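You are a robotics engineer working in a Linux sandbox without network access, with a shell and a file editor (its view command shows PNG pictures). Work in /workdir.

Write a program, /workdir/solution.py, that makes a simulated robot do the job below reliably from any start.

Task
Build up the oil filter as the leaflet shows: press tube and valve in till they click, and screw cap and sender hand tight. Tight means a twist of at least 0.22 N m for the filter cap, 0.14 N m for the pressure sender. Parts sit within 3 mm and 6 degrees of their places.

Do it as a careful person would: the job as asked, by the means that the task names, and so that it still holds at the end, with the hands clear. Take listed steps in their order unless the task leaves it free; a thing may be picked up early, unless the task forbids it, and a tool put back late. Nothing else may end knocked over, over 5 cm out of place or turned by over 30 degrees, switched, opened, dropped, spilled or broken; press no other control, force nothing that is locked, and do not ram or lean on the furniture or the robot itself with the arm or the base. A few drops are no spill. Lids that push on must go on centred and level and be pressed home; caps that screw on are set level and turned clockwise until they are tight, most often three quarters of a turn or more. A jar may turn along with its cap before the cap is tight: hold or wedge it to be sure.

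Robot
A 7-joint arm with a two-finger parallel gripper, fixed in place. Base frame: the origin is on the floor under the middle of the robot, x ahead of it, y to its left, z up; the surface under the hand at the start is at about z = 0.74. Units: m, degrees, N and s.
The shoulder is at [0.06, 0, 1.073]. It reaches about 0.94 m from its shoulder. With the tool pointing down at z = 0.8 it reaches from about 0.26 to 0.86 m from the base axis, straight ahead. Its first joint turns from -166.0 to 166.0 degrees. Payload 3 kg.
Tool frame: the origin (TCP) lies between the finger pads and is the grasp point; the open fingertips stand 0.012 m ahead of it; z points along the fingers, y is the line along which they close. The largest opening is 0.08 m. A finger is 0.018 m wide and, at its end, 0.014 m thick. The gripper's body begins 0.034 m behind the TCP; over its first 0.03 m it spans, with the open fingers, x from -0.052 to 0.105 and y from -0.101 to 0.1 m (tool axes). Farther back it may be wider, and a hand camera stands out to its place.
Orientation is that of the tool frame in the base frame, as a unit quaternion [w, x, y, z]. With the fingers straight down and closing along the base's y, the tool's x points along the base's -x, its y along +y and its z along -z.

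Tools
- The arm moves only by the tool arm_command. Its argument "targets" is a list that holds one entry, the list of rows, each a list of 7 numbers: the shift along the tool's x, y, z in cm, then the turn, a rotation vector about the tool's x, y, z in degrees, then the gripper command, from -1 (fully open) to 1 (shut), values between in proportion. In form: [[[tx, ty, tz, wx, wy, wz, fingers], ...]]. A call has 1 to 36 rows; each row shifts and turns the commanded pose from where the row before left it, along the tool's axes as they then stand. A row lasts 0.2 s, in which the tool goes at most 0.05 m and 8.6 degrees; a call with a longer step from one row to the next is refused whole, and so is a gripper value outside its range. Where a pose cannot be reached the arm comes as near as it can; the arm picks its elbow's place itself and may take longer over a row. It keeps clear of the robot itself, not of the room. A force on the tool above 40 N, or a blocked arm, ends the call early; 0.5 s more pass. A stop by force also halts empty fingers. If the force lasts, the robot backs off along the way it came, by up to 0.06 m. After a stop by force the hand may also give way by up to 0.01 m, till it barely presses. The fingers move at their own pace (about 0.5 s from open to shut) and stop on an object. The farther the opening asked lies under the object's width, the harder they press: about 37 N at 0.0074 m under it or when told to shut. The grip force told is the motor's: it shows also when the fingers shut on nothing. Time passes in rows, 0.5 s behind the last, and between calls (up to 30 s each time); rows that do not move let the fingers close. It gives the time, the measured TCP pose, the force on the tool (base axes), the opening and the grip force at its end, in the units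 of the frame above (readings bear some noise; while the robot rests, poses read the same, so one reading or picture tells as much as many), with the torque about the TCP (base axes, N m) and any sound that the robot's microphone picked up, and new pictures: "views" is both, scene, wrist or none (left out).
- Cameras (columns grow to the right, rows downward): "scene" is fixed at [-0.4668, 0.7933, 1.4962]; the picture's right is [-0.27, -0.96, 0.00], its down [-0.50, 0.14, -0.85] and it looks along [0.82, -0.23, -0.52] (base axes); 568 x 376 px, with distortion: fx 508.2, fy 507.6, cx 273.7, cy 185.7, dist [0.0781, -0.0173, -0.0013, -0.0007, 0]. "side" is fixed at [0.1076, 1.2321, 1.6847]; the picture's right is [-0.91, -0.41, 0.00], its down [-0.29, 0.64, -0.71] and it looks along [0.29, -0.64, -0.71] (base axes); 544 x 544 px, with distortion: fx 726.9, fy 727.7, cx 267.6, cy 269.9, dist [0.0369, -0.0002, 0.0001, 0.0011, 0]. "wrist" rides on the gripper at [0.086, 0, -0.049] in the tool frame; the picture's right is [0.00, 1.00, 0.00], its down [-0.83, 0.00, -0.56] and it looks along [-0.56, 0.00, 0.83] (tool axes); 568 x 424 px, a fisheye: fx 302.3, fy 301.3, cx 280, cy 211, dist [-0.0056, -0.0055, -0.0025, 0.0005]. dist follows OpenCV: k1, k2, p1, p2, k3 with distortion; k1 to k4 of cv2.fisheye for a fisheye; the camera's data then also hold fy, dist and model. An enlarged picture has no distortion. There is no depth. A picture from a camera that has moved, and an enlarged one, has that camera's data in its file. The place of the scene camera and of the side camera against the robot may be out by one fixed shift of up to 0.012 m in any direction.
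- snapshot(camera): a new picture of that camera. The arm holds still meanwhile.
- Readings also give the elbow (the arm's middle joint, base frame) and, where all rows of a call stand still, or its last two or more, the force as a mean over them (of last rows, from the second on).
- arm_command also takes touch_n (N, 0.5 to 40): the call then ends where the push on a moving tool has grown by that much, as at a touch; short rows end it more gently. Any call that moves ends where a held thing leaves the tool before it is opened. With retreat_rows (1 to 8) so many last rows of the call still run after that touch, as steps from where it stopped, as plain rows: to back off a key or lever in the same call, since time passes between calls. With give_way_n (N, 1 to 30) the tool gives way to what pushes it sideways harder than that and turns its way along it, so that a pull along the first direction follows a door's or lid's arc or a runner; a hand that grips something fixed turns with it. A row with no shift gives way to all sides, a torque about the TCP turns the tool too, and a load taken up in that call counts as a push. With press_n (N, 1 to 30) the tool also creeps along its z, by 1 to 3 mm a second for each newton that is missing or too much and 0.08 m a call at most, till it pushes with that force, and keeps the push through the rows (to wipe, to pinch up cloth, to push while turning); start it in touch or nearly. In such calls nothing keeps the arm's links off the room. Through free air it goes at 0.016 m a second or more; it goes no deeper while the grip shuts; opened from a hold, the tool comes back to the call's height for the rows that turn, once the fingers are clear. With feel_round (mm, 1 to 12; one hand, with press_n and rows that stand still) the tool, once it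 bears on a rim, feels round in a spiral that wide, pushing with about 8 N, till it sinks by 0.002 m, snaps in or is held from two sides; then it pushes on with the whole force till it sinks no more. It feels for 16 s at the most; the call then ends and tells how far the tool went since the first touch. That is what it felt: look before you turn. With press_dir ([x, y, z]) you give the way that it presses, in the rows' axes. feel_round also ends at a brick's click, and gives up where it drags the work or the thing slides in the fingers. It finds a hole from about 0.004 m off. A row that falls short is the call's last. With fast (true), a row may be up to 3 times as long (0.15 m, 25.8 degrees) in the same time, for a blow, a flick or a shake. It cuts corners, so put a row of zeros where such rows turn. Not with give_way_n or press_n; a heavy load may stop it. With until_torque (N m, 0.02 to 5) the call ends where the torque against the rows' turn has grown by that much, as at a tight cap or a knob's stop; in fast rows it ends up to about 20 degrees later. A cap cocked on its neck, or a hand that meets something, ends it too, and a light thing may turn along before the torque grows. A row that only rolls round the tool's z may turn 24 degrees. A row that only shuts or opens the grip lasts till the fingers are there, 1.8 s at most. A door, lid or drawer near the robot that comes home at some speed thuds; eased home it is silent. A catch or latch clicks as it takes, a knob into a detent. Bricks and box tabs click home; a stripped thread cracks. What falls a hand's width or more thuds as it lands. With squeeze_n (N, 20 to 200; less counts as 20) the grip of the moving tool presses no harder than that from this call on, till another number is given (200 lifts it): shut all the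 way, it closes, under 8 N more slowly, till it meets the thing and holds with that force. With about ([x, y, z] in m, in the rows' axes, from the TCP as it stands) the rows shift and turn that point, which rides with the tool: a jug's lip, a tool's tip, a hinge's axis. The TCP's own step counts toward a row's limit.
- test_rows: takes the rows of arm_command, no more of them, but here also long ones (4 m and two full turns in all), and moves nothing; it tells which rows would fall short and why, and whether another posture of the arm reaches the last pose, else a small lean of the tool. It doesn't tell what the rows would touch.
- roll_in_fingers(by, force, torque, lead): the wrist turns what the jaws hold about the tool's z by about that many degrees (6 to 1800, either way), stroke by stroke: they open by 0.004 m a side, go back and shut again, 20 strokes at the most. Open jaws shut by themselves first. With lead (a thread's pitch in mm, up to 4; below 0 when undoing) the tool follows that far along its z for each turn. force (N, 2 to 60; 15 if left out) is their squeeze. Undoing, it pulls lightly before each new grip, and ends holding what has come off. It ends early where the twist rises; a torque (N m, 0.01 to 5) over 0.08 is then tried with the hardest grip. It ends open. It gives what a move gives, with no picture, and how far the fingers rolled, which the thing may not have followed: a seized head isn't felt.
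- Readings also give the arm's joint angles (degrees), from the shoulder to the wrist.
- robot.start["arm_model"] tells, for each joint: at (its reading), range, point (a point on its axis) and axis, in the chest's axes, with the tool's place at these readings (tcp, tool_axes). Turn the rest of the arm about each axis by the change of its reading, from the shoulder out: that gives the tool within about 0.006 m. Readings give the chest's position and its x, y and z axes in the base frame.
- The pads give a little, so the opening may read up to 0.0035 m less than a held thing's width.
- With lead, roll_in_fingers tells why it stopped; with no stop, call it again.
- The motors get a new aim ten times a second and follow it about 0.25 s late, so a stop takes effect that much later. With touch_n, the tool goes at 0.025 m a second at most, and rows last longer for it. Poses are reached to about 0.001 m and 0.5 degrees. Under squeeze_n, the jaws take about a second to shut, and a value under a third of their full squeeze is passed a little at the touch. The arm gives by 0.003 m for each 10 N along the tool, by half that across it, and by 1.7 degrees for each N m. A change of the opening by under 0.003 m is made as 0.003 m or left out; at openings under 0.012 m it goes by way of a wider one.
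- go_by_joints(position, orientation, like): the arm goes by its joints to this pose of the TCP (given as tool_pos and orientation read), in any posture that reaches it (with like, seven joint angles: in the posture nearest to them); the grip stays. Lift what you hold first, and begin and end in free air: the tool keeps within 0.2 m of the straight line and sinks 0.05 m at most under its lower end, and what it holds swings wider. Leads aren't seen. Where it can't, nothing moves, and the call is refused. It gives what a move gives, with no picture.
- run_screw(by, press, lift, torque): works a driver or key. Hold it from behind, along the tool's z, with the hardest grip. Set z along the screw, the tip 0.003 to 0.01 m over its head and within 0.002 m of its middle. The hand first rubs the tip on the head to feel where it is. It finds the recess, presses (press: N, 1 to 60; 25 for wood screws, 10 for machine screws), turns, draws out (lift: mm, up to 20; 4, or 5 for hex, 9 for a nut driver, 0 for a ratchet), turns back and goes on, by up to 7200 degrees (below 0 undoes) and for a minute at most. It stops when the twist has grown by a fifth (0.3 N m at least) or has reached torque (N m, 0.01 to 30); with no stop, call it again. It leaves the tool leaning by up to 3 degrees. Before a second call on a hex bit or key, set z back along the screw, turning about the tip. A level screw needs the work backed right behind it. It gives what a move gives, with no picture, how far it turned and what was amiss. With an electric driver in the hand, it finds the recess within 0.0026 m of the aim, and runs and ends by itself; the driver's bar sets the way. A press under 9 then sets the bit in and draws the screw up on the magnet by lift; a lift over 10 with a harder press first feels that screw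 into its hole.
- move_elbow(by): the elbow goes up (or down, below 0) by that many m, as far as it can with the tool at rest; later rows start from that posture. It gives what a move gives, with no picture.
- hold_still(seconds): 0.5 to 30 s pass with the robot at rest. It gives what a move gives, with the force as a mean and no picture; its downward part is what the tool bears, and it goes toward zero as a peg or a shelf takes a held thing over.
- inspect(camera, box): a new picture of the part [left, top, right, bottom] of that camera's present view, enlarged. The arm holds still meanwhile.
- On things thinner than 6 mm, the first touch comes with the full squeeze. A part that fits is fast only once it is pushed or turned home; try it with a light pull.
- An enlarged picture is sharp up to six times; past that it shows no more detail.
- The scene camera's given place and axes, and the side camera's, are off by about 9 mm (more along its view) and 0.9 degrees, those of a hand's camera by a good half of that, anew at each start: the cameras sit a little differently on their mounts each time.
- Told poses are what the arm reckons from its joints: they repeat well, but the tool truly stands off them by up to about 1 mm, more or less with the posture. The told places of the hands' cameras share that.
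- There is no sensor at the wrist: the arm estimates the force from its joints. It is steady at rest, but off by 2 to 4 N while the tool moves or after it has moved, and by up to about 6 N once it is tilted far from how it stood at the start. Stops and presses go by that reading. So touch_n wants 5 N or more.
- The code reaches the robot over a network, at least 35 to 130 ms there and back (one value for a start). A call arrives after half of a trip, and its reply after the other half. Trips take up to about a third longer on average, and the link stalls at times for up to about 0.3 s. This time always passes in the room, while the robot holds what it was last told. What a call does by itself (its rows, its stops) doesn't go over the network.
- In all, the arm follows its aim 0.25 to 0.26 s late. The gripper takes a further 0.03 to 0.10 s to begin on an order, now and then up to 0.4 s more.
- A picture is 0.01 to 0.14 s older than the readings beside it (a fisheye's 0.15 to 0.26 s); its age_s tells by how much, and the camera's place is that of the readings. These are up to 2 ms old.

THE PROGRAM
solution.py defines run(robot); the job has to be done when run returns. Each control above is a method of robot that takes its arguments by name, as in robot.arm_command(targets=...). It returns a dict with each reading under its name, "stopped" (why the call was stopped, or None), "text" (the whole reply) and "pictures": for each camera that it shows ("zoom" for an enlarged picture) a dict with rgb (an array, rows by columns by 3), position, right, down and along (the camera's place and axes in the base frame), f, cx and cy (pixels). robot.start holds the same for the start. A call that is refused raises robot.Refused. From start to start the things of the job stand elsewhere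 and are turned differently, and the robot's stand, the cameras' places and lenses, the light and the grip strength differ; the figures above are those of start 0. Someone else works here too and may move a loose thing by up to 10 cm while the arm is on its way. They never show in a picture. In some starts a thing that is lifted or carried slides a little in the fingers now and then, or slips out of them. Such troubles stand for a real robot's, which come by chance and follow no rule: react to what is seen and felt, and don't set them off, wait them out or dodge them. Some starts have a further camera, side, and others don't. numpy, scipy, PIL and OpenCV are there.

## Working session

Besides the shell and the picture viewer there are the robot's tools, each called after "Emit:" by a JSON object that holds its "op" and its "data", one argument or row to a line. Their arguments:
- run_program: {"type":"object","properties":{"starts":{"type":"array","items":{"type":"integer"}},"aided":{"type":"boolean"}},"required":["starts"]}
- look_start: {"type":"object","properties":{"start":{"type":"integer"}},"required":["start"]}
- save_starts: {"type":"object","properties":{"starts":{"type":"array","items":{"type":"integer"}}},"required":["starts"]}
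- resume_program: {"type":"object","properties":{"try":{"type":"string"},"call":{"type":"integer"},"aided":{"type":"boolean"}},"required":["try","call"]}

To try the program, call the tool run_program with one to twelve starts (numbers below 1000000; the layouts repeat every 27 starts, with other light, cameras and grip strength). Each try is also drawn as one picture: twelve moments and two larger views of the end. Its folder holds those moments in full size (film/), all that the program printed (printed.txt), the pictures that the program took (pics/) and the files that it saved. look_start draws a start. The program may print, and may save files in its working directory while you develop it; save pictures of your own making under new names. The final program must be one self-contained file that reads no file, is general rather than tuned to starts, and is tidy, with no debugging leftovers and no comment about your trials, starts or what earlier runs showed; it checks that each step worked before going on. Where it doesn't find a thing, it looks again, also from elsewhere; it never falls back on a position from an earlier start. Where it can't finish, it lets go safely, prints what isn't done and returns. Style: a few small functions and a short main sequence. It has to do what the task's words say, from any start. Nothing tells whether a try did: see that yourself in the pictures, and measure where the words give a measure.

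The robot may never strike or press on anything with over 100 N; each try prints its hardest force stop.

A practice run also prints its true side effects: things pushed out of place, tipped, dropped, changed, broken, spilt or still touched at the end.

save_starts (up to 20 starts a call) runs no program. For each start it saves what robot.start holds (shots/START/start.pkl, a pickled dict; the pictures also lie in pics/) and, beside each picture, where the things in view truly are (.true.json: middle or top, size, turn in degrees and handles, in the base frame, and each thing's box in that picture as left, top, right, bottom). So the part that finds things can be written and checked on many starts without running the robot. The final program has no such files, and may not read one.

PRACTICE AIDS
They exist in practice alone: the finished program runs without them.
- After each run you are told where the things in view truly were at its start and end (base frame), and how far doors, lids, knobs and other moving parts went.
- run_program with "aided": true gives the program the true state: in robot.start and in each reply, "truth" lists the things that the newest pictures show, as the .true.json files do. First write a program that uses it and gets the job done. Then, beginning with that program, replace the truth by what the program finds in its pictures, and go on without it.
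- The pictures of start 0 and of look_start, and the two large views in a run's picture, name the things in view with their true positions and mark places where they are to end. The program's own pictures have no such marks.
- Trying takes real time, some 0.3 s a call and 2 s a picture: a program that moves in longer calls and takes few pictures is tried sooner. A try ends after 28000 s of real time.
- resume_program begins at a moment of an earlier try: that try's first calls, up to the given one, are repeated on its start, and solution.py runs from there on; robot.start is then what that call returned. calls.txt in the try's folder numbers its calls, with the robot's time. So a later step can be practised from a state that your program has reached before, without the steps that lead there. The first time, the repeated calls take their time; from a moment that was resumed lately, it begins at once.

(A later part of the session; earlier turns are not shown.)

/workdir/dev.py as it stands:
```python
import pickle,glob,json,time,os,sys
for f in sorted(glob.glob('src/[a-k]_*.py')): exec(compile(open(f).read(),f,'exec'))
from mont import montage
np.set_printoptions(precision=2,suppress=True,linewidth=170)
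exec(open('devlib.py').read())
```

```bash
cd /workdir; cat src/h_find.py src/c_models.py
```

```text
# ---------------------------------------------------------------- finding the housing

ANY_WAY = np.diag([0.01, 0.01, 0.01, 0.05, 0.05, 0.05])


def sweep(arm, bench):
    """Views from where the hand is, and from other places over the table."""
    yield arm.look()
    for side in (0, -30, 30, -60, 60, -15, 15, -45, 45):
        middle = bench.in_reach(bench.cells((-1, -1), (1, 1), 0.01)).mean(0)
        try:
            go_to_see(arm, bench, 0.68 * heading(bearing(middle) + side) + bench.height * Z, 0.46, pitch=60)
        except NoWay:
            continue
        yield arm.look()


def spot_housing(bench, view, least):
    bench.widen(view)
    cells = bench.in_reach(bench.cells((-1, -1), (1, 1), 0.01))
    score, guess = scan(HOUSING, Pose(-HOUSING.middle * [1, 1, 0]), range(0, 360, 15), cells, [view])[0]
    debug("spot", score, guess.p, bearing(guess.R[:, 0]))
    if score < least:
        raise NotSeen("the housing")
    return guess


def hand_eye(sightings, guess, doubt):
    """The housing's pose and the camera's mount that best suit the sightings, each the tool's pose and what the
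    camera saw. doubt is how far the height of the guess may be off."""
    def unpack(x):
        return guess.nudged(np.r_[x[:3], 0, 0, x[3]]), CAMERA.nudged(x[4:])

    def misfit(x):
        housing, mount = unpack(x)
        errors = [housing.step_to(tool @ mount @ seen) / np.repeat([0.6 * MM, 0.004], 3) for tool, seen in sightings]
        return np.r_[np.ravel(errors), x[2] / doubt, x[4:] / np.repeat([6 * MM, 0.008], 3)]

    return unpack(least_squares(misfit, np.zeros(10)).x)


def feel_height(arm, bench, housing):
    """The housing's pose at the height where a touch on its neck finds it."""
    neck = HOUSING.pieces[3]
    rim = housing.p + neck.z1 * Z - neck.bore * heading(bearing(housing.p))
    tool = Pose(rim, frame(Z, rim)) @ fingertips()
    touch_with_fingertips(arm, bench, tool)
    debug("touch", arm.pose.p[2] * 1000, arm.force)
    arm.press(7)
    debug("touch", arm.pose.p[2] * 1000, arm.force)
    rise = arm.pose.p[2] - tool.p[2]
    arm.shift(HOVER * Z)
    arm.grip(OPEN)
    return housing.shifted(rise * Z)


def measure_housing(arm, bench, guess):
    """Takes the housing's pose and the camera's mount from pictures from several sides."""
    go_to_see(arm, bench, guess @ HOUSING.middle, 0.36, pitch=60)
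    guess, sightings = spot_housing(bench, arm.look(), 0.25), []
    shifts = lattice([-0.03, -0.03, 0], [0.031, 0.031, MM], 3 * MM).reshape(-1, 3)
    for distance, side, pitch in ((0.33, 0, 42), (0.25, 75, 52), (0.25, -75, 52), (0.21, 0, 68), (0.36, 0, 60)):
        go_to_see(arm, bench, guess @ HOUSING.middle, distance, side, pitch)
        view = arm.look(guess @ HOUSING.middle, 0.11)
        nearer = guess.shifted(shifts[likeness(HOUSING, guess, shifts, [view], 300).argmax()])
        pose, score = align(HOUSING, nearer, ANY_WAY, [view], 4 * MM, rounds=8)
        debug("  cal", score, pose.p)
        if score > 0.7:
            sightings.append((view.tool, view.camera.inv @ pose))
            guess, arm.mount = hand_eye(sightings, guess, 0.1)
        elif not sightings:
            break
    if len(sightings) < 4:
        arm.mount = CAMERA
        raise NotSeen("the housing")
    debug("housing", guess.p * 1000, bearing(guess.R[:, 0]), CAMERA.step_to(arm.mount) * 1000)
    guess, arm.mount = hand_eye(sightings, feel_height(arm, bench, guess), 0.1 * MM)
    debug("housing", guess.p * 1000, bearing(guess.R[:, 0]), CAMERA.step_to(arm.mount) * 1000)
    bench.height, bench.places[HOUSING] = guess.p[2], guess


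def find_housing(arm, bench):
    for view in sweep(arm, bench):
        with suppress(NoWay, NotSeen):
            return measure_housing(arm, bench, spot_housing(bench, view, 0.36))
    raise NotSeen("the housing")


# ---------------------------------------------------------------- finding the parts

def overview(arm, bench, wider):
    """Whole pictures of the table round the housing."""
    stations = [(-0.15, 0.05, 60), (0.04, 0.05, 72), (0.22, 0.05, 60), (0.04, -0.12, 76)]
    if wider:
        stations += [(0.35, -0.1, 70), (-0.3, -0.1, 70), (0.04, 0.18, 80)]
    views = []
    for along, out, pitch in stations:
        target = bench.places[HOUSING] @ (along * X)
        with suppress(NoWay):
            go_to_see(arm, bench, target + out * heading(bearing(target)), 0.43, pitch=pitch)
            views.append(arm.look())
            bench.widen(views[-1])
    if not views:
        raise NoWay("there is no place to look from")
    return views


def candidates(bench, part, rests, views, cells, close):
    """The poses in which the part may rest like this on these cells, with their merit (2 at the best), the likeliest
    first. In close views its tilt and height are fitted too."""
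    found, others = [], bench.others(part)
    for other, place in bench.others(part, HOUSING, BOARD) * (not close):
        cells = cells[other.distance(place.inv @ (cells + 0.01 * Z)) > 4 * MM]
    if BOARD in bench.places:
        cells = np.vstack([cells, cells[bench.under(BOARD, cells)] + BOARD.pieces[0].z1 * Z])
    sectors = np.arange(0, 360, 15).reshape(4 if close else 2, -1)
    guesses = [entry for rest in rests for yaws in ([[0]] if abs(rest.z[2]) > 0.99 else sectors)
               for entry in scan(part, rest, yaws, cells, views, 1 if close else 2)]
    for colours, guess in sorted(guesses, key=first, reverse=True)[:8]:
        sunk = [other.distance(place.inv @ guess @ part.skin) < -1.5 * MM for other, place in others if other != BOARD]
        if colours > max(0.15, 0.5 * max(score for score, _ in guesses)) and np.any(sunk, axis=0).mean() < 0.15:
            pivot = Pose(guess @ part.middle, turn(Z, bearing(guess.z)))
            angles = (8, 8, 0) if abs(guess.z[2]) > 0.9 else (0, 14, 4)
            pose, edges = fit(part, guess, pivot, (3, 3, 0, 0, 0, angles[2]), views, others, (1, 1, 0, 0, 0, 1))
            found.append((colours + edges, pose))
            if close:
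                pose, edges = fit(part, guess, pivot, (3, 3, 4, *angles), views, others, (1, 1, 0.4, 0.4, 0.4, 1))
                found.append((max(colours, likeness(part, pose, np.zeros((1, 3)), views, 250)[0]) + edges - 0.1, pose))
    return sorted(found, key=first, reverse=True)


def place_board(bench, views):
    """Finds how the board is turned under the ring."""
    middle = bench.places[RING].p * [1, 1, 0] + bench.height * Z
    ways = np.diag([0.003, 0.003, 0, 0, 0, 0.15])[[0, 1, 5]]
    nearest = min(views, key=lambda view: np.linalg.norm(view.camera.p - middle))
    fits = [align(BOARD, Pose(middle, turn(Z, yaw)), ways, [nearest], 4 * MM, rounds=3) for yaw in range(0, 360, 12)]
    bench.places[BOARD] = align(BOARD, max(fits, key=itemgetter(1))[0], ways, views, 2 * MM, rounds=3)[0]
    debug("board", sorted([round(float(f[1]), 2) for f in fits])[::-1][:6], bearing(bench.places[BOARD].R[:, 0]))


def map_clutter(bench, views):
    """Points on whatever else is on the table. What hides a long stretch of it is a leaflet that leans back;
    the rest counts as low."""
    housing, step = bench.places[HOUSING], 0.005
    away = Pose(housing.p, frame(Z, housing.R[:, 0] * np.sign(housing.R[:, 1] @ housing.p)))
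    cells = bench.cells((-0.6, -0.35), (0.6, 0.6), step, away)
    wood = np.array([view.shows(cells, "wood") for view in views])
    known = np.array([view.cover(bench.others(), 5)[view.spots(cells)] for view in views])
    bare = ndimage.binary_opening((wood > 0.4).any(0), np.ones((3, 3)))
    on_table = depth_in(ConvexHull(cells[bare][:, :2]), cells) > 0
    taken = ndimage.binary_opening(((wood > 0) & ~known).any(0) & ~bare & on_table, np.ones((3, 3)))
    long = ndimage.binary_opening(~bare, np.ones((1, 44)))
    long = ndimage.binary_dilation(long, np.ones((7, 1))) & ~bare
    rising = np.zeros(taken.shape)
    for j in range(1, rising.shape[1]):
        card = long[:, j] & (taken[:, j] | (rising[:, j - 1] > 0))
        rising[card, j] = np.maximum(rising[card, j - 1], 0.015) + 1.75 * step
    heights = np.maximum(0.05 * taken, ndimage.grey_closing(rising.clip(0, 0.28), (15, 1)))
    beside = ndimage.minimum_filter(heights, 5)
    return np.vstack([(cells + z * Z)[::2, ::2][((heights >= z) & (beside < z + 0.01))[::2, ::2]]
                      for z in np.arange(0.01, 0.285, 0.01)])


def survey(bench, parts, views, wider):
    """Notes where these loose parts and the other things are. Returns the places where each part may be.
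    The wider search goes farther out, and allows that the first part leans on something."""
    middle = bench.places[HOUSING] @ (0.08 * X)
    cells, found = bench.in_reach(bench.ground(middle, 0.6 if wider else 0.4, 0.005)), {}
    for part in parts:
        bench.places.pop(part, None)
    for part in sorted(parts, key=lambda part: -part.radius):
        leans = [part.leaning(tilt) for tilt in (25, 45, 65) if wider and part is parts[0]]
        entries = candidates(bench, part, part.rests[:2] + leans, views, cells, close=False)
        debug("survey", part.name, *[(round(float(m), 2), round(angle_between(p.z, Z)), (p @ part.middle * 1000).round()) for m, p in entries[:2]])
        poses = [pose for merit, pose in entries if merit > 0.6]
        if poses:
            found[part], bench.places[part] = poses, poses[0]
    ring = bench.places.get(RING)
    if BOARD not in bench.places and RING in found and ring.p[2] > bench.height + 0.015 and ring.z[2] > 0.99:
        place_board(bench, views)
    bench.clutter = map_clutter(bench, views)
    return found


def close_views(arm, bench, part, pose, pitch):
    """Enlarged pictures, from two sides, of where the part may be."""
    views = []
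    for side in (35, -35):
        go_to_see(arm, bench, pose @ part.middle, 0.19 + part.radius, side, pitch, part)
        views.append(arm.look(pose @ part.middle, 0.04 + 0.8 * part.radius))
    return views


def squared(part, pose):
    """The pose set on end if it nearly is, with its x axis away from the robot, or else up."""
    axes = frame(np.sign(pose.z[2]) * Z, pose.p) if abs(pose.z[2]) > 0.995 else frame(pose.z, Z)
    return Pose(pose @ part.middle, axes) @ Pose(-part.middle)


def recognise(bench, part, views, middle):
    """The part's pose near this point in close views, or None. If it is in none of its rests, it may lean or lie
    on something."""
    cells = bench.ground(middle, 0.02, 0.003)
    aloft = np.vstack([bench.ground(middle, 0.03, 0.004) + lift * MM * Z for lift in range(0, 36, 7)])
    tilts = np.linspace(0, 77 if part in (ELEMENT, RING) else 154, 8)
    for rests, spots, least in ((part.rests, cells, 1.1), (map(part.leaning, tilts), aloft, 1.2)):
        found = candidates(bench, part, rests, views, spots, close=True)
        debug("measure", part.name, *[(round(float(m), 2), round(angle_between(p.z, Z))) for m, p in found[:3]], found and found[0][1] @ part.middle * 1000, found and err(part, found[0][1]))
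        if found and found[0][0] > least:
            return found[0][1]
    return None


def measure(arm, bench, part, guesses):
    """Looks closely at the places where the part may be, and notes its pose; whether it was seen."""
    for guess in guesses[:3]:
        with suppress(NoWay):
            pose = recognise(bench, part, close_views(arm, bench, part, guess, 58), guess @ part.middle)
            if pose:
                bench.places[part] = pose
                return True
    return False


Stand = namedtuple("Stand", "aside high")


def see_on_seat(arm, bench, part):
    """How far aside and how much too high the part stands on its seat; None if it is not seen there."""
    seat = bench.seat(part)
    arm.grip(OPEN)
    views = close_views(arm, bench, part, seat, 48)
    upright = seat.shifted((part.sits - part.seat[2]) / 2 * Z)
    searches = [(upright, reach) for reach in ((2, 2, 7, 0, 0, 0), (5, 5, 12, 14, 14, 0), (14, 14, 12, 8, 8, 0))]
    if part is RING:
        askew = [seat @ Pose(0.035 * Z, turn(heading(way), 33)) for way in range(0, 360, 45)]
        searches += [(guess, (4, 4, 20, 14, 14, 0)) for guess in askew]
    fits = [fit(part, guess, Pose(guess @ part.middle), reach, views, bench.others(part)) for guess, reach in searches]
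    rated = [(pose, edges, likeness(part, pose, np.zeros((1, 3)), views, 300)[0]) for pose, edges in fits]
    pose, edges, colours = max(rated, key=lambda entry: entry[1] + entry[2] / 2)
    debug("seat", part.name, edges, colours, (pose @ part.middle - seat @ part.middle) * 1000, angle_between(pose.z, Z), err(part, pose), bearing(pose.z))
    if edges < 0.58 or colours < 0.28:
        bench.places.pop(part, None)
        return None
    bench.places[part], off = pose, seat.inv @ pose
    return Stand(np.linalg.norm((off @ [0 * Z, 2 * part.middle])[:, :2], axis=1).max(),
                 (off @ part.outline)[:, 2].max() - 2 * part.middle[2])


# ---------------------------------------------------------------- the things of the job

OPEN = 0.08


class Hold(Pose):
    """The tool's pose on a part, with the part's width between the pads and the opening to come with."""

    def __init__(self, part, pose):
        super().__init__(pose.p, pose.R)
        across = pose.inv @ part.skin - 2 * MM * Z
        self.width = np.ptp(across[(np.abs(across) < [9 * MM, OPEN / 2, 10 * MM]).all(1), 1])
        self.opening = min(OPEN, 1.1 * self.width + 7 * MM)


class Part(Shape):
    """A loose part, with its origin at its lower end. Lengths are given in mm and kept in m.

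    rests: the ways it may lie, as the height of its middle and the tilt of its axis, on its side first;
    holds: the ways to hold it for putting it in, as the grip's height on it, the hand's tilt and the grip's x and y;
    seat: where it belongs, as x and z on the housing;
    mouth: how high its lower end is where it begins to go on or in, and sits: how high at the most once it has.
    """

    def __init__(self, name, pieces, rests, holds, seat, mouth, sits, squeeze=200):
        super().__init__(*pieces)
        self.name, self.squeeze = name, squeeze
        self.rests = [Pose(height * MM * Z, turn(Y, tilt)) @ Pose(-self.middle) for height, tilt in rests]
        self.holds = [Hold(self, Pose(np.array([x, y, z]) * MM, hand_axes(0, tilt))) for z, tilt, x, y in holds]
        self.seat, self.mouth, self.sits = np.array([seat[0], 0, seat[1]]) * MM, mouth * MM, sits * MM
        self.spins = range(0, 60, 10) if any(isinstance(piece, Prism) for piece in pieces) else [0]

    def leaning(self, tilt):
        """Its pose with its axis at this tilt, its middle over the origin and its lowest point at z = 0."""
        pose = Pose(R=turn(Y, tilt)) @ Pose(-self.middle)
        return pose.shifted(-(pose @ self.outline)[:, 2].min() * Z)

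    @cached_property
    def spare_holds(self):
        """Holds across it or from end to end that serve only to move it aside."""
        tilts = sorted(np.arange(-180, 1, 22.5), key=lambda tilt: abs(tilt + 90))
        grips = [Pose(self.middle * share, hand_axes(0, tilt) @ turn(Z, side))
                 for share, tilt, side in product((1.4, 1), tilts, (0, 180))]
        if 2 * self.middle[2] < OPEN - 0.012:
            grips += [Pose(self.middle, hand_axes(0, -90) @ turn(Z, side)) for side in (90, -90)]
        poses = [grip @ Pose(-back * MM * Z) for back in (5, 8.5) for grip in grips]
        return [Hold(self, pose) for pose in poses if PALM.distance(pose.inv @ self.skin).min() > 2 * MM]


HOUSING = Shape(block(-61.5, 115, -54.6, 54.6, 0, 6, rims="1", colour="navy"),
                Round(6, 40, 38, bore=25, rims="1", colour="grey"),
                Round(40, 52.3, 27.3, bore=25, rims="1", colour="grey"),
                Round(52.3, 54, 27.3, 26.2, bore=25, rims="b", colour="grey"),
                Round(6, 34, 25, bore=6.6, rims="b", colour="grey"),
                Round(6, 33.7, 15, bore=5.2, at=(80, 0), rims="1b", colour="grey"),
                block(36, 68, -9, 9, 6, 27, colour="grey"),
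                *[Round(6, 28, 3.5, at=42 * heading(rib)[:2], colour="grey") for rib in (-110, -50, 50, 110, 180)],
                *[Round(6, 12, 6, at=bolt, colour="grey") for bolt in product((-50, 104.5), (-43.5, 43.5))])
BOARD = Shape(block(-40, 118, -45, 45, 0, 16, rims="01s"),
              block(-30, 30, 16.2, 21.6, 16, 24, rims="1"), block(-30, 30, -21.6, -16.2, 16, 24, rims="1"),
              Round(15.9, 16.01, 5.3, at=(58, 0), rims="1"), Round(15.9, 16.01, 4.7, at=(98, -24), rims="1"))
TUBE = Part("centre tube",
            [Round(0, 10, 5.5, rims="0s", colour="cream"), Round(10, 72.5, 8.9, bore=4.5, rims="0sb", colour="cream"),
             Round(72.5, 74, 9, 7.7, bore=5.7, rims="1", colour="cream")],
            rests=[(9, 90), (42.5, 0)],
            holds=[(54, 0, 0, 0), (56, 20, 0, 0), (56, -20, 0, 0), (58, 35, 0, 0), (52, -75, 7.5, 0), (54, -55, 8, 0)],
            seat=(0, 26), mouth=34, sits=32)
ELEMENT = Part("filter element",
               [Round(0, 3, 22.8, bore=10, rims="0", colour="black"),
                Round(3, 59, 22.4, bore=10, rims="s", colour="amber"),
                Round(59, 62, 22.8, bore=10.5, rims="01s", colour="black")],
               rests=[(22.8, 90), (31, 0)],
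               holds=[(54, 0, 0, 0), (54, 20, 0, 0), (54, -20, 0, 0), (54, 35, 0, 0), (42, -70, 2, 0), (48, -50, 3, 0)],
               seat=(0, 36), mouth=100, sits=39, squeeze=20)
VALVE = Part("bypass valve",
             [Round(0, 1, 3.2, 4.1, rims="0", colour="amber"), Round(1, 9.1, 4.1, rims="0s", colour="amber"),
              Round(9.1, 11, 10.9, rims="01s", colour="amber"), Round(11, 18.9, 10.2, colour="cream"),
              Round(18.9, 21.1, 10.6, rims="0s", colour="amber"),
              Round(21.1, 21.5, 10.6, 10.2, rims="1", colour="amber")],
             rests=[(10.9, 90), (10.75, 0), (9.4, 50), (10.75, 180)],
             holds=[(22, 0, 0, 0), (24, 20, 0, 0), (24, -20, 0, 0), (24, 35, 0, 0), (23, -40, 3, 0), (21, -75, 6, 0),
                    (22.5, -55, 5, 0), (23, -55, 7, 0), (25, 0, 0, 0)],
             seat=(0, 91), mouth=100, sits=95.3)
RING = Part("sealing ring", [Hoop(30, 2, colour="green")],
            rests=[(2, 0), (26, 0)],
            holds=[(height, tilt, 0, y) for height, tilt in ((11, 0), (12, 20), (12.8, 0)) for y in (30, -30)],
            seat=(0, 40), mouth=102, sits=42, squeeze=20)
RING.spare_holds = [Hold(RING, Pose(np.array([0, y, 2]) * MM, hand_axes(0, tilt)) @ Pose(-7 * MM * Z))
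                    for tilt in (-20, -40, -60, -80) for y in (30, -30)]
CAP = Part("filter cap",
           [Round(0, 8.5, 33.2, bore=28, rims="01s", colour="black"),
            Round(8.5, 66, 32.3, bore=28, rims="s", colour="black"), Round(66, 72, 32.3, 30.5, colour="black"),
            Round(72, 77, 30.5, 25.8, rims="1", colour="black"), hexagon(77, 93, 27, rims="01s", colour="black")],
           rests=[(33, 90), (46.5, 0)],
           holds=[(66, 0, 0, 0), (50, -70, 6, 0), (44, -85, 5, 0), (58, -55, 6, 0), (62, -40, 5, 0)],
           seat=(0, 45), mouth=54, sits=56)
SENDER = Part("pressure sender",
              [Round(0, 9.2, 4.4, rims="s", colour="amber"), hexagon(9.2, 20.2, 24, rims="01s", colour="amber"),
               Round(20.2, 25.2, 10.3, rims="1s", colour="amber"), Round(25.2, 41.6, 9.45, rims="s", colour="blue"),
               Round(41.6, 43, 9.45, 8, rims="1", colour="blue"),
               Round(43, 49, 6.45, bore=4.3, rims="1sb", colour="blue")],
              rests=[(11, 96), (24.5, 0)],
              holds=[(37.5, -78, 7.5, 0), (39.5, -65, 8.5, 0), (36.5, -86, 7, 0), (41, -35, 0, 0)],
              seat=(80, 25), mouth=33.7, sits=32.8)
PARTS = [TUBE, ELEMENT, VALVE, RING, CAP, SENDER]

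PALM = Shape(block(-19, 19, -101, 101, -45, -34), block(-24, 24, -101, 101, -60, -45),
             block(-32, 32, -101, 101, -105, -60), block(-52, -19, -15, 15, -82, -45),
             block(74, 114, -14, 14, -82, -41), block(30, 55, -8, 8, -105, -75), block(55, 80, -8, 8, -92, -60),
             block(-27, 27, -88, 0, -140, -108), Round(-270, -105, 48))


@lru_cache(maxsize=None)
def fingers(opening):
    half = opening / 2 / MM
    return Shape(*[block(-9, 9, *sorted([side * (half + a), side * (half + b)]), z0, z1)
                   for side in (-1, 1) for a, b, z0, z1 in ((0, 14, -8, 12), (3, 20, -17, -8), (8, 28, -36, -17))])
```

```bash
cd /workdir; ls runs | tail -30; cat devlib.py | head -120; cat x10.py
```

```text
049_start341
050_start276
050_start403
050_start411
050_start415
050_start420
050_start424
050_start425
050_start430
050_start438
050_start446
050_start453
050_start459
051_start425
052_start425
053_start425
054_start425
055_start425
056_start411
056_start500
056_start501
056_start502
056_start503
056_start504
056_start505
056_start506
056_start507
056_start508
056_start511
056_start519
def table_of(rgb):
    t=tones(rgb).reshape(-1,3); return np.median(t[t[:,1]+t[:,2]>0.35],axis=0)
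def draw(view,items,scale=2,im=None,col=(0,0,255),others=()):
    if im is None: im=cv2.resize(view.rgb[...,::-1],None,fx=scale,fy=scale,interpolation=cv2.INTER_CUBIC)
    for shape,pose in items:
        P,T=visible_edges(shape,pose,view,others)
        for u in view.pixels(pose@P):
            cv2.circle(im,tuple(int(round(c*8)) for c in (u+0.5)*scale-0.5),6,col,-1,cv2.LINE_AA,3)
    return im
def flip(im): return im[::-1,::-1].copy()
def startview(s):
    d=pickle.load(open(f'shots/{s}/start.pkl','rb')); p=d['pictures']['wrist']
    return View(p,d['tool_pos'],0.08,CAMERA,table_of(p['rgb']))
PAL=dict(wood=(90,130,170),white=(255,255,255),grey=(130,130,130),black=(20,20,20),navy=(130,50,0),blue=(255,150,0),green=(0,255,0),cream=(255,150,255),amber=(0,230,255),brown=(0,0,200),spring=(200,255,200))
def classes(v): return np.uint8(v.colours@np.array([PAL[k] for k in COLOURS]))
def truths(s):
    th={}
    for f in glob.glob(f'shots/{s%27}/pics/*.true.json'):
        for t in json.load(open(f))['things']: th[t['name']]=t
    return th
def backproject(view,uv,z):
    from scipy.optimize import least_squares
    c=view.camera; g=c.p+c.z*(z-c.p[2])/c.z[2]
    r=least_squares(lambda x:view.pixels(np.r_[x,z])-uv,g[:2]); return np.r_[r.x,z]
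H0=Pose([0.44139,0.49112,0.73955],turn(Z,-44.44))
M0=CAMERA.nudged(np.array([-4.38,-3.92,1.86,-3.41,4.92,-7.43])*MM)
def debug(*a): print(*[round(float(x),3) if isinstance(x,(float,np.floating)) else x for x in a])
def load(path):
    D=pickle.load(open(path+'/log.pkl','rb'))
    D['views']=[(d['tag'],View(d['cam'],d['p'],d['w'],Pose(*d['mount']),d['table'])) for d in D['views']]
    return D
class FakeRobot:
    def __init__(s,k): s.start=pickle.load(open(f'shots/{k%27}/start.pkl','rb')); s.start.setdefault('stopped',None); s.start.setdefault('text','')
def survey_of(s):
    run=glob.glob(f'runs/03[34]_start{s}')[-1]; D=load(run)
    if os.path.exists(run+'/cal.pkl'): H,M=[Pose(*a) for a in pickle.load(open(run+'/cal.pkl','rb'))]
    else: H=Pose(*D['housing']); v=D['views'][-1][1]; M=v.tool.inv@v.camera
    V=[v for t,v in D['views'] if t=='overview']
    for v in V: v.camera=v.tool@M
    return H,M,V

def oldlog(path):
    L=pickle.load(open(path+'/log.pkl','rb')); T=startview(0).table
    return [(d['tag'],View(d['cam'],d['p'],round(d['w'],3),M0,T)) for d in L]
FREE=np.diag([.005,.005,.003,.05,.05,.05])

BYNAME={p.name:p for p in PARTS}; BYNAME.update(housing=HOUSING,board=BOARD)
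class Log:
    def __init__(s,run):
        s.path=glob.glob(f'runs/{run}')[0] if not os.path.exists(run) else run
        s.L=pickle.load(open(s.path+'/log.pkl','rb'))['views']
    def view(s,i,mount=None):
        d=s.L[i]; cam=dict(d['cam']); cam['rgb']=cv2.imdecode(cam['rgb'],1)
        return View(cam,d['p'],d['w'],mount or Pose(*d['mount']),d['table'])
    def places(s,i): return {BYNAME[k]:Pose(*p) for k,p in s.L[i]['places'].items()}
    def held(s,i): return Pose(*s.L[i]['held'])
    def load(s,i): return BYNAME.get(s.L[i]['load'])
    def bench(s,i):
        b=Bench.__new__(Bench); b.moves=0; b.misses=[]; b.stands={}; b.places=s.places(i); b.height=b.places[HOUSING].p[2]; b.clutter=s.L[i].get('clutter',np.zeros((0,3)))
        b.bounds=ConvexHull(s.L[i].get('bounds',np.array([[-2,-2],[2,-2],[2,2],[-2,2.]]))); b.top=ConvexHull(s.L[i].get('top',circle(b.places[HOUSING].p,0.01)[0][:,:2])); return b
    def show(s,i,scale=1):
        v=s.view(i); items=[(k,p) for k,p in s.places(i).items() if k is not s.load(i)]
        if s.load(i): items.append((s.load(i),v.tool@s.held(i)))
        im=None
        for k,p in items: im=draw(v,[(k,p)],scale,im,others=[o for o in items if o[0] is not k])
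        return flip(im if im is not None else draw(v,[],scale))
def err(*a): return ''
def why(arm,b,tool,op,cloud):
    q=arm.kin.posture(tool)
    return f"palm {min(b.gap(PALM,tool.shifted(h*Z),cloud) for h in (0,.02,.04,.06))*1e3:.0f} fing {min(b.gap(fingers(op),tool.shifted(h*Z),cloud) for h in (0,.02,.04,.06))*1e3:.1f} "+('noIK' if q is None else f"m {arm.kin.margin(q):.0f} arm {b.arm_room(arm.kin.chain(q)[1],cloud)*1e3:.0f}")

def angle_between(a, b):
    return float(np.degrees(np.arccos(np.clip(unit(a) @ unit(b), -1, 1))))

class Pics:
    """Views of a tidy run, from its saved pictures."""
    def __init__(s,run,housing):
        s.d=f'runs/{run}/pics/'; s.mount=CAMERA
        s.names=sorted(f[:-4] for f in os.listdir(s.d) if f.endswith('.png') and ('wrist' in f or 'zoom' in f))
        seen=tones(cv2.imread(s.d+'000_wrist.png')[...,::-1]).reshape(-1,3); w=seen[:,1]+seen[:,2]
        s.table=np.median(seen[w>np.percentile(w,97)-0.25],axis=0)
        guess,sight=housing,[]
        shifts = lattice([-0.03, -0.03, 0], [0.031, 0.031, MM], 3 * MM).reshape(-1, 3)
        for n in [n for n in s.names if 'zoom' in n][:5]:
            v=s.view(n); nearer = guess.shifted(shifts[likeness(HOUSING, guess, shifts, [v], 300).argmax()])
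            pose,score=align(HOUSING,nearer,ANY_WAY,[v],4*MM,rounds=8)
            if score>0.7: sight.append((v.tool,v.camera.inv@pose)); guess,s.mount=hand_eye(sight,guess,0.1)
        s.housing,s.mount=hand_eye(sight,Pose([*guess.p[:2],0.74],guess.R),0.1*MM)
    def view(s,n,opening=0.08):
        if not isinstance(n,str): n=[m for m in s.names if int(m.split('_')[0])==n][0]
        c=json.load(open(s.d+n+'.json')); c['rgb']=cv2.imread(s.d+n+'.png')[...,::-1].copy()
        R=Rotation.from_matrix(np.column_stack([c[k] for k in ('right','down','along')])).as_matrix()@CAMERA.R.T
        return View(c,np.array(c['position'])-R@CAMERA.p,opening,s.mount,s.table)
    def bench(s,start):
        b=Bench(Arm(FakeRobot(start))); b.places[HOUSING]=s.housing; b.height=0.74; return b
exec(open('dev.py').read())
L=Log('056_start519'); b=L.bench(139); arm=Arm(FakeRobot(519)); H=b.places[HOUSING]
part=CAP; pose=b.places[part]; cloud=b.cloud(part); print(pose@part.middle,bearing(pose.z),bearing(pose.p))
print(np.degrees(arm.kin.low),np.degrees(arm.kin.high),arm.kin.shoulder)
skin=pose@part.skin; top=skin[skin[:,2]>skin[:,2].max()-1.5*MM].mean(0); print(top)
for tilt in (0,15,30,45,60,70):
    tool=Pose(top,frame(Z,top))@fingertips(tilt,8)
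    out=[]
    for lift in (0,0.07):
        g=tool.shifted(lift*Z); q=arm.kin.posture(g); out.append((round(np.linalg.norm(g.p-0.2*g.z-arm.kin.shoulder),3),None if q is None else np.degrees(q).round()))
    print(tilt,out,why(arm,b,tool,0,cloud))
sq=squared(part,pose)
for h in part.holds+part.spare_holds:
    for spin in (-30,-20,-10,0,10,20,30):
        tool=sq@Pose(R=turn(Z,spin))@h
        if tool.z[2]<0.1 and arm.kin.posture(tool) is not None: print(h.p*1e3,h.z,spin,why(arm,b,tool,h.opening,cloud))
# the farthest that the model reaches
best=0
rng=np.random.default_rng(0)
from scipy.optimize import minimize
for tilt in (0,15,30,45,60):
    for r in np.arange(0.8,1.1,0.005):
        g=Pose(r*heading(66)+0.79*Z,hand_axes(66,tilt)); q=arm.kin.posture(g)
        if q is None or arm.kin.margin(q)<4: print(tilt,round(r,3),np.degrees(last).round(),q is None); break
        last=q
```

```bash
cd /workdir; ls runs/056_start504; cat runs/056_start504/printed.txt | cut -c1-220 | head -90; grep -n "" runs/056_start504/calls.txt | sed -n 60,140p | cut -c1-200
```

```text
calls.txt
debug.txt
film
film.png
log.pkl
pics
printed.txt
solution.py
centre tube: the arm was stopped on its way: the held thing left the tool; the commanded pose is now the measured one
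centre tube: the centre tube was not found
centre tube: the centre tube was not found
centre tube: the centre tube was not found
centre tube: the centre tube was not found
centre tube: the centre tube was not found
centre tube: the centre tube was not found
centre tube: the centre tube was not found
centre tube: the centre tube was not found
centre tube: the centre tube was not found
the tube or the valve has not been heard to click home
not done: centre tube, filter element, bypass valve, sealing ring, filter cap, pressure sender
60:60 143.0 s snapshot
61:61 145.1 s go_by_joints
62:62 145.1 s snapshot
63:63 146.6 s go_by_joints
64:64 146.7 s snapshot
65:65 176.5 s go_by_joints
66:66 176.5 s inspect
67:67 179.1 s go_by_joints
68:68 179.2 s inspect
69:69 185.4 s go_by_joints
70:70 185.5 s inspect
71:71 188.1 s go_by_joints
72:72 188.1 s inspect
73:73 201.9 s arm_command
74:74 203.6 s go_by_joints
75:75 206.5 s arm_command
76:76 208.6 s arm_command
77:77 214.6 s arm_command
78:78 216.1 s arm_command
79:79 217.7 s arm_command
80:80 220.3 s go_by_joints
81:81 220.4 s snapshot
82:82 222.9 s go_by_joints
83:83 223.0 s snapshot
84:84 225.1 s go_by_joints
85:85 225.1 s snapshot
86:86 226.6 s go_by_joints
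87:87 226.7 s snapshot
88:88 252.8 s go_by_joints
89:89 252.9 s inspect
90:90 255.4 s go_by_joints
91:91 255.5 s inspect
92:92 260.3 s go_by_joints
93:93 260.4 s inspect
94:94 262.9 s go_by_joints
95:95 263.0 s inspect
96:96 272.4 s arm_command
97:97 277.1 s go_by_joints
98:98 277.2 s inspect
99:99 278.8 s arm_command
100:100 281.7 s arm_command
101:101 283.3 s arm_command
102:102 285.0 s arm_command
103:103 286.2 s arm_command
104:104 287.9 s arm_command
105:105 291.5 s go_by_joints
106:106 294.7 s go_by_joints
107:107 297.6 s arm_command
108:108 299.4 s arm_command
109:109 300.8 s arm_command
110:110 302.4 s arm_command
111:111 303.9 s arm_command
112:112 306.8 s go_by_joints
113:113 306.9 s snapshot
114:114 308.7 s go_by_joints
115:115 308.7 s snapshot
116:116 310.8 s go_by_joints
117:117 310.8 s snapshot
118:118 312.4 s go_by_joints
119:119 312.4 s snapshot
120:120 335.5 s go_by_joints
121:121 335.5 s inspect
122:122 338.1 s go_by_joints
123:123 338.2 s inspect
124:124 342.0 s arm_command
125:125 343.6 s go_by_joints
126:126 343.7 s inspect
127:127 345.3 s arm_command
128:128 348.2 s arm_command
129:129 349.8 s arm_command
130:130 351.5 s arm_command
131:131 352.7 s arm_command
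132:132 354.3 s arm_command
133:133 355.7 s go_by_joints
134:134 357.0 s arm_command
135:135 358.8 s arm_command
136:136 360.4 s arm_command
137:137 362.2 s go_by_joints
138:138 362.3 s inspect
139:139 365.3 s go_by_joints
140:140 365.3 s inspect
```

```bash
cd /workdir; python x10.py; cat runs/056_start519/printed.txt | cut -c1-200 | tail -80
```

```text
[0.38 0.86 0.77] -73.30857262713974 68.04011149328683
[-164.  -99. -164.    6. -164.  -33. -209.] [164.  99. 164. 174. 164. 179. 119.] [0.06 0.   1.07]
[0.37 0.87 0.81]
0 [(np.float64(0.936), None), (np.float64(0.934), None)] palm 17 fing 65.5 noIK
15 [(np.float64(0.881), None), (np.float64(0.879), None)] palm 17 fing 65.2 noIK
30 [(np.float64(0.831), None), (np.float64(0.827), None)] palm 19 fing 65.0 noIK
45 [(np.float64(0.79), None), (np.float64(0.783), None)] palm 28 fing 64.7 noIK
60 [(np.float64(0.763), None), (np.float64(0.752), array([73., 80., -8., 41., -5., -1., 14.]))] palm 0 fing 64.5 noIK
70 [(np.float64(0.754), None), (np.float64(0.74), None)] palm -16 fing 64.4 noIK
[ 3.54  0.   68.64] [-0.71  0.   -0.71] 20 palm -17 fing 4.3 m 10 arm 19
[ 3.54  0.   68.64] [-0.71  0.   -0.71] 30 palm -16 fing -3.3 m 10 arm 26
[ 3.54  0.   68.64] [-0.71  0.   -0.71] 20 palm 1 fing 4.3 m 10 arm 24
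[ 3.54  0.   68.64] [-0.71  0.   -0.71] 30 palm -5 fing -3.3 m 10 arm 38
[ 1.91  0.   69.72] [-0.38  0.   -0.92] 20 palm -54 fing 4.6 m 4 arm -1
[ 1.91  0.   69.72] [-0.38  0.   -0.92] 30 palm -50 fing -3.0 m 5 arm 11
[ 1.91  0.   69.72] [-0.38  0.   -0.92] 20 palm -33 fing 4.6 m 4 arm -1
[ 1.91  0.   69.72] [-0.38  0.   -0.92] 30 palm -37 fing -3.0 m 5 arm 11
[ 6.01  0.   71.11] [-0.71  0.   -0.71] 20 palm -15 fing 6.6 m 13 arm 23
[ 6.01  0.   71.11] [-0.71  0.   -0.71] 30 palm -13 fing -1.1 m 12 arm 28
[ 6.01  0.   71.11] [-0.71  0.   -0.71] 20 palm 4 fing 6.6 m 13 arm 30
[ 6.01  0.   71.11] [-0.71  0.   -0.71] 30 palm -3 fing -1.1 m 12 arm 42
[ 3.25  0.   72.95] [-0.38  0.   -0.92] 10 palm -54 fing 2.6 m 7 arm -10
[ 3.25  0.   72.95] [-0.38  0.   -0.92] 20 palm -53 fing 5.8 m 9 arm 3
[ 3.25  0.   72.95] [-0.38  0.   -0.92] 30 palm -49 fing -1.9 m 7 arm 11
[ 3.25  0.   72.95] [-0.38  0.   -0.92] 10 palm -24 fing 2.6 m 7 arm -10
[ 3.25  0.   72.95] [-0.38  0.   -0.92] 20 palm -35 fing 5.8 m 9 arm 3
[ 3.25  0.   72.95] [-0.38  0.   -0.92] 30 palm -38 fing -1.9 m 7 arm 11
0 0.82 [70. 71.  0. 47.  0. 63.  4.] True
15 0.87 [70. 75. -0. 44. -1. 47.  5.] True
30 0.91 [70. 83. -1. 34. -2. 33.  6.] True
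45 0.925 [70. 86. -3. 37. -4. 12.  9.] True
60 0.8 [70. 86. -3. 37. -4. 12.  9.] True
filter cap: it is no longer where it was
filter cap: the hand cannot get at it
filter cap: the hand cannot get at it
filter cap: the hand cannot get at it
filter cap: the hand cannot get at it
filter cap: the hand cannot get at it
filter cap: the hand cannot get at it
filter cap: the hand cannot get at it
filter cap: the hand cannot get at it
filter cap: the hand cannot get at it
not done: filter cap, pressure sender
```

```bash
cd /workdir; cut -c1-230 runs/056_start504/debug.txt | head -70
```

```text
  [pic 0 sweep]spot 0.522 [0.43 0.56 0.74] -45.0
  [pic 1 measure_housing]spot 0.41 [0.44 0.56 0.74] -38.0
  [pic 2 measure_housing]  cal 0.861 [0.44 0.57 0.73]
  [pic 3 measure_housing]  cal 0.829 [0.44 0.57 0.73]
  [pic 4 measure_housing]  cal 0.863 [0.44 0.56 0.73]
  [pic 5 measure_housing]  cal 0.872 [0.44 0.56 0.73]
  [pic 6 measure_housing]  cal 0.906 [0.44 0.56 0.74]
housing [442.93 562.41 740.11] -45.039 [ 2.49 -0.97 -9.13  2.52  0.89 -1.91]
touch 807.0 [ 0.  -0.6  0.6]
touch 807.0 [-1.8 -3.5  8. ]
housing [442.95 562.42 740.8 ] -45.041 [ 2.48 -0.96 -9.8   2.52  0.8  -1.89]
===== centre tube set_in None t 69.342
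  [pic 7 overview]  [pic 8 overview]  [pic 9 overview]  [pic 10 overview]survey filter cap (1.41, 90, array([332., 421., 774.])) (1.09, 90, array([325., 437., 774.]))
survey filter element (1.7, 0, array([600., 609., 772.])) (0.85, 90, array([594., 602., 764.]))
survey centre tube (1.65, 0, array([616., 429., 783.])) (1.18, 90, array([650., 421., 750.]))
survey sealing ring (1.65, 0, array([570., 338., 767.]))
survey pressure sender (1.54, 96, array([517., 438., 752.])) (1.13, 96, array([521., 425., 752.]))
survey bypass valve (1.64, 0, array([464., 677., 752.])) (1.11, 90, array([463., 679., 752.]))
board [0.88, 0.57, 0.53, 0.53, 0.51, 0.49] 49.312
  [pic 11 close_views]  [pic 12 close_views]measure centre tube (1.42, 0) (1.37, 0) (0.63, 90) [614.45 427.34 786.37] 
  [pic 13 close_views]  [pic 14 close_views]measure pressure sender (1.5, 96) (1.48, 96) (1.39, 96) [517.47 436.84 751.82] 
aside pressure sender 0
  [pic 15 close_views]  [pic 16 close_views]measure centre tube (1.44, 0) (1.44, 0) [615.22 428.64 784.83] 
aside centre tube 30
aside centre tube [0.2  0.56 0.74] 180 1.0 (array([ 0.,  0., 54.]), array([ 0.,  0., -1.]), np.float64(0.017621098106406503))
  [pic 17 pick]hover 0.781 [0.53 0.66 0.  ] 
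grip 0.018 0.018 [-0.24 -0.1  -0.23] [ 0.  -1.1  0.7]
  [pic 18 overview]  [pic 19 overview]  [pic 20 overview]  [pic 21 overview]survey filter cap (1.44, 90, array([333., 421., 774.])) (1.09, 90, array([329., 429., 774.]))
survey filter element (1.68, 0, array([600., 608., 772.])) (1.54, 0, array([600., 608., 772.]))
survey centre tube (1.31, 0, array([205., 561., 783.])) (0.91, 90, array([702., 597., 750.]))
survey sealing ring (1.83, 0, array([572., 339., 759.])) (1.69, 0, array([570., 338., 767.]))
survey pressure sender (1.54, 96, array([518., 437., 752.])) (1.13, 95, array([521., 424., 752.]))
survey bypass valve (1.63, 0, array([464., 677., 752.])) (1.11, 90, array([466., 682., 752.]))
  [pic 22 close_views]  [pic 23 close_views]measure centre tube (1.3, 0) (1.3, 0) (0.66, 90) [202.78 561.71 781.07] 
  [pic 24 close_views]  [pic 25 close_views]measure pressure sender (1.53, 95) (1.52, 96) (1.49, 96) [518.37 437.43 750.78] 
aside pressure sender 0
drag pressure sender 1.0 [-0.06 -0.06 -0.  ]
  [pic 26 overview]  [pic 27 overview]  [pic 28 overview]  [pic 29 overview]survey filter cap (1.45, 90, array([332., 421., 774.])) (1.09, 90, array([328., 430., 774.]))
survey filter element (1.71, 0, array([600., 608., 772.])) (1.0, 90, array([598., 595., 764.]))
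survey centre tube (1.31, 0, array([204., 561., 783.])) (0.96, 90, array([707., 602., 750.]))
survey sealing ring (1.83, 0, array([572., 338., 759.])) (1.64, 0, array([569., 338., 767.]))
survey pressure sender (1.53, 96, array([460., 384., 752.])) (1.1, 97, array([465., 375., 752.]))
survey bypass valve (1.64, 0, array([463., 677., 752.])) (1.16, 90, array([464., 681., 752.]))
  [pic 30 close_views]  [pic 31 close_views]measure centre tube (1.37, 0) (1.34, 0) (0.72, 90) [202.66 561.6  777.27] 
  [pic 32 close_views]  [pic 33 close_views]measure pressure sender (1.57, 96) (1.53, 96) (1.48, 96) [461.01 383.34 751.8 ] 
aside pressure sender 6
aside pressure sender [0.28 0.68 0.74] 180 0.479 (array([ 8.5,  0. , 24.5]), array([-1.,  0., -0.]), np.float64(0.04900032548875281))
  [pic 34 pick]hover 0.951 [-1.31  0.59  0.  ] 
grip 0.049 0.049 [-0.17 -0.1  -0.05] [ 0.4 -0.6  0.8]
  [pic 35 overview]  [pic 36 overview]  [pic 37 overview]  [pic 38 overview]survey filter cap (1.4, 90, array([333., 421., 774.])) (1.01, 90, array([331., 430., 774.]))
survey filter element (1.68, 0, array([600., 608., 772.])) (1.01, 90, array([599., 594., 764.]))
survey centre tube (1.37, 0, array([204., 562., 783.])) (0.93, 90, array([707., 601., 750.]))
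survey sealing ring (1.77, 0, array([573., 338., 759.])) (1.62, 0, array([569., 339., 767.]))
survey pressure sender (1.45, 96, array([283., 683., 752.])) (1.13, 96, array([286., 701., 752.]))
survey bypass valve (1.6, 0, array([464., 677., 752.])) (1.16, 90, array([466., 682., 752.]))
  [pic 39 close_views]  [pic 40 close_views]measure centre tube (1.46, 0) (1.33, 0) (0.71, 90) [202.21 561.79 779.42] 
plan 1.0 (70, 0, 52, 0)
  [pic 41 pick]hover 0.875 [ 1.35 -1.45  0.  ] 
grip 0.018 0.018 [-0.26  0.16  0.28] [-1.  -1.1 -0.1]
  STOP the held thing left the tool; the commanded pose is now the measured one t 355.7 [ 3.9 -4.5 -2.1]
TROUBLE the arm was stopped on its way: the held thing left the tool; the commanded pose is now the measured one the held thing left the tool; the commanded pose is now the measured one
  HEARD thud, thud, thud t 358.8
  [pic 42 close_views]  [pic 43 close_views]seat centre tube 0.19 -0.035 [ 2.99 -0.37  3.51] 9.473  10.528
===== centre tube set_in None t 1017.335
  [pic 44 overview]  [pic 45 overview]  [pic 46 overview]  [pic 47 overview]survey filter cap (1.45, 90, array([333., 420., 774.])) (1.04, 90, array([329., 429., 774.]))
survey filter element (1.69, 0, array([600., 608., 772.])) (1.39, 0, array([600., 608., 772.]))
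survey centre tube (0.96, 90, array([700., 597., 750.])) (0.96, 90, array([708., 600., 750.]))
survey sealing ring (1.79, 0, array([573., 338., 759.])) (1.67, 0, array([570., 338., 767.]))
survey pressure sender (1.46, 96, array([283., 683., 752.])) (1.13, 96, array([286., 699., 752.]))
survey bypass valve (1.65, 0, array([464., 676., 752.])) (1.1, 90, array([467., 681., 752.]))
```

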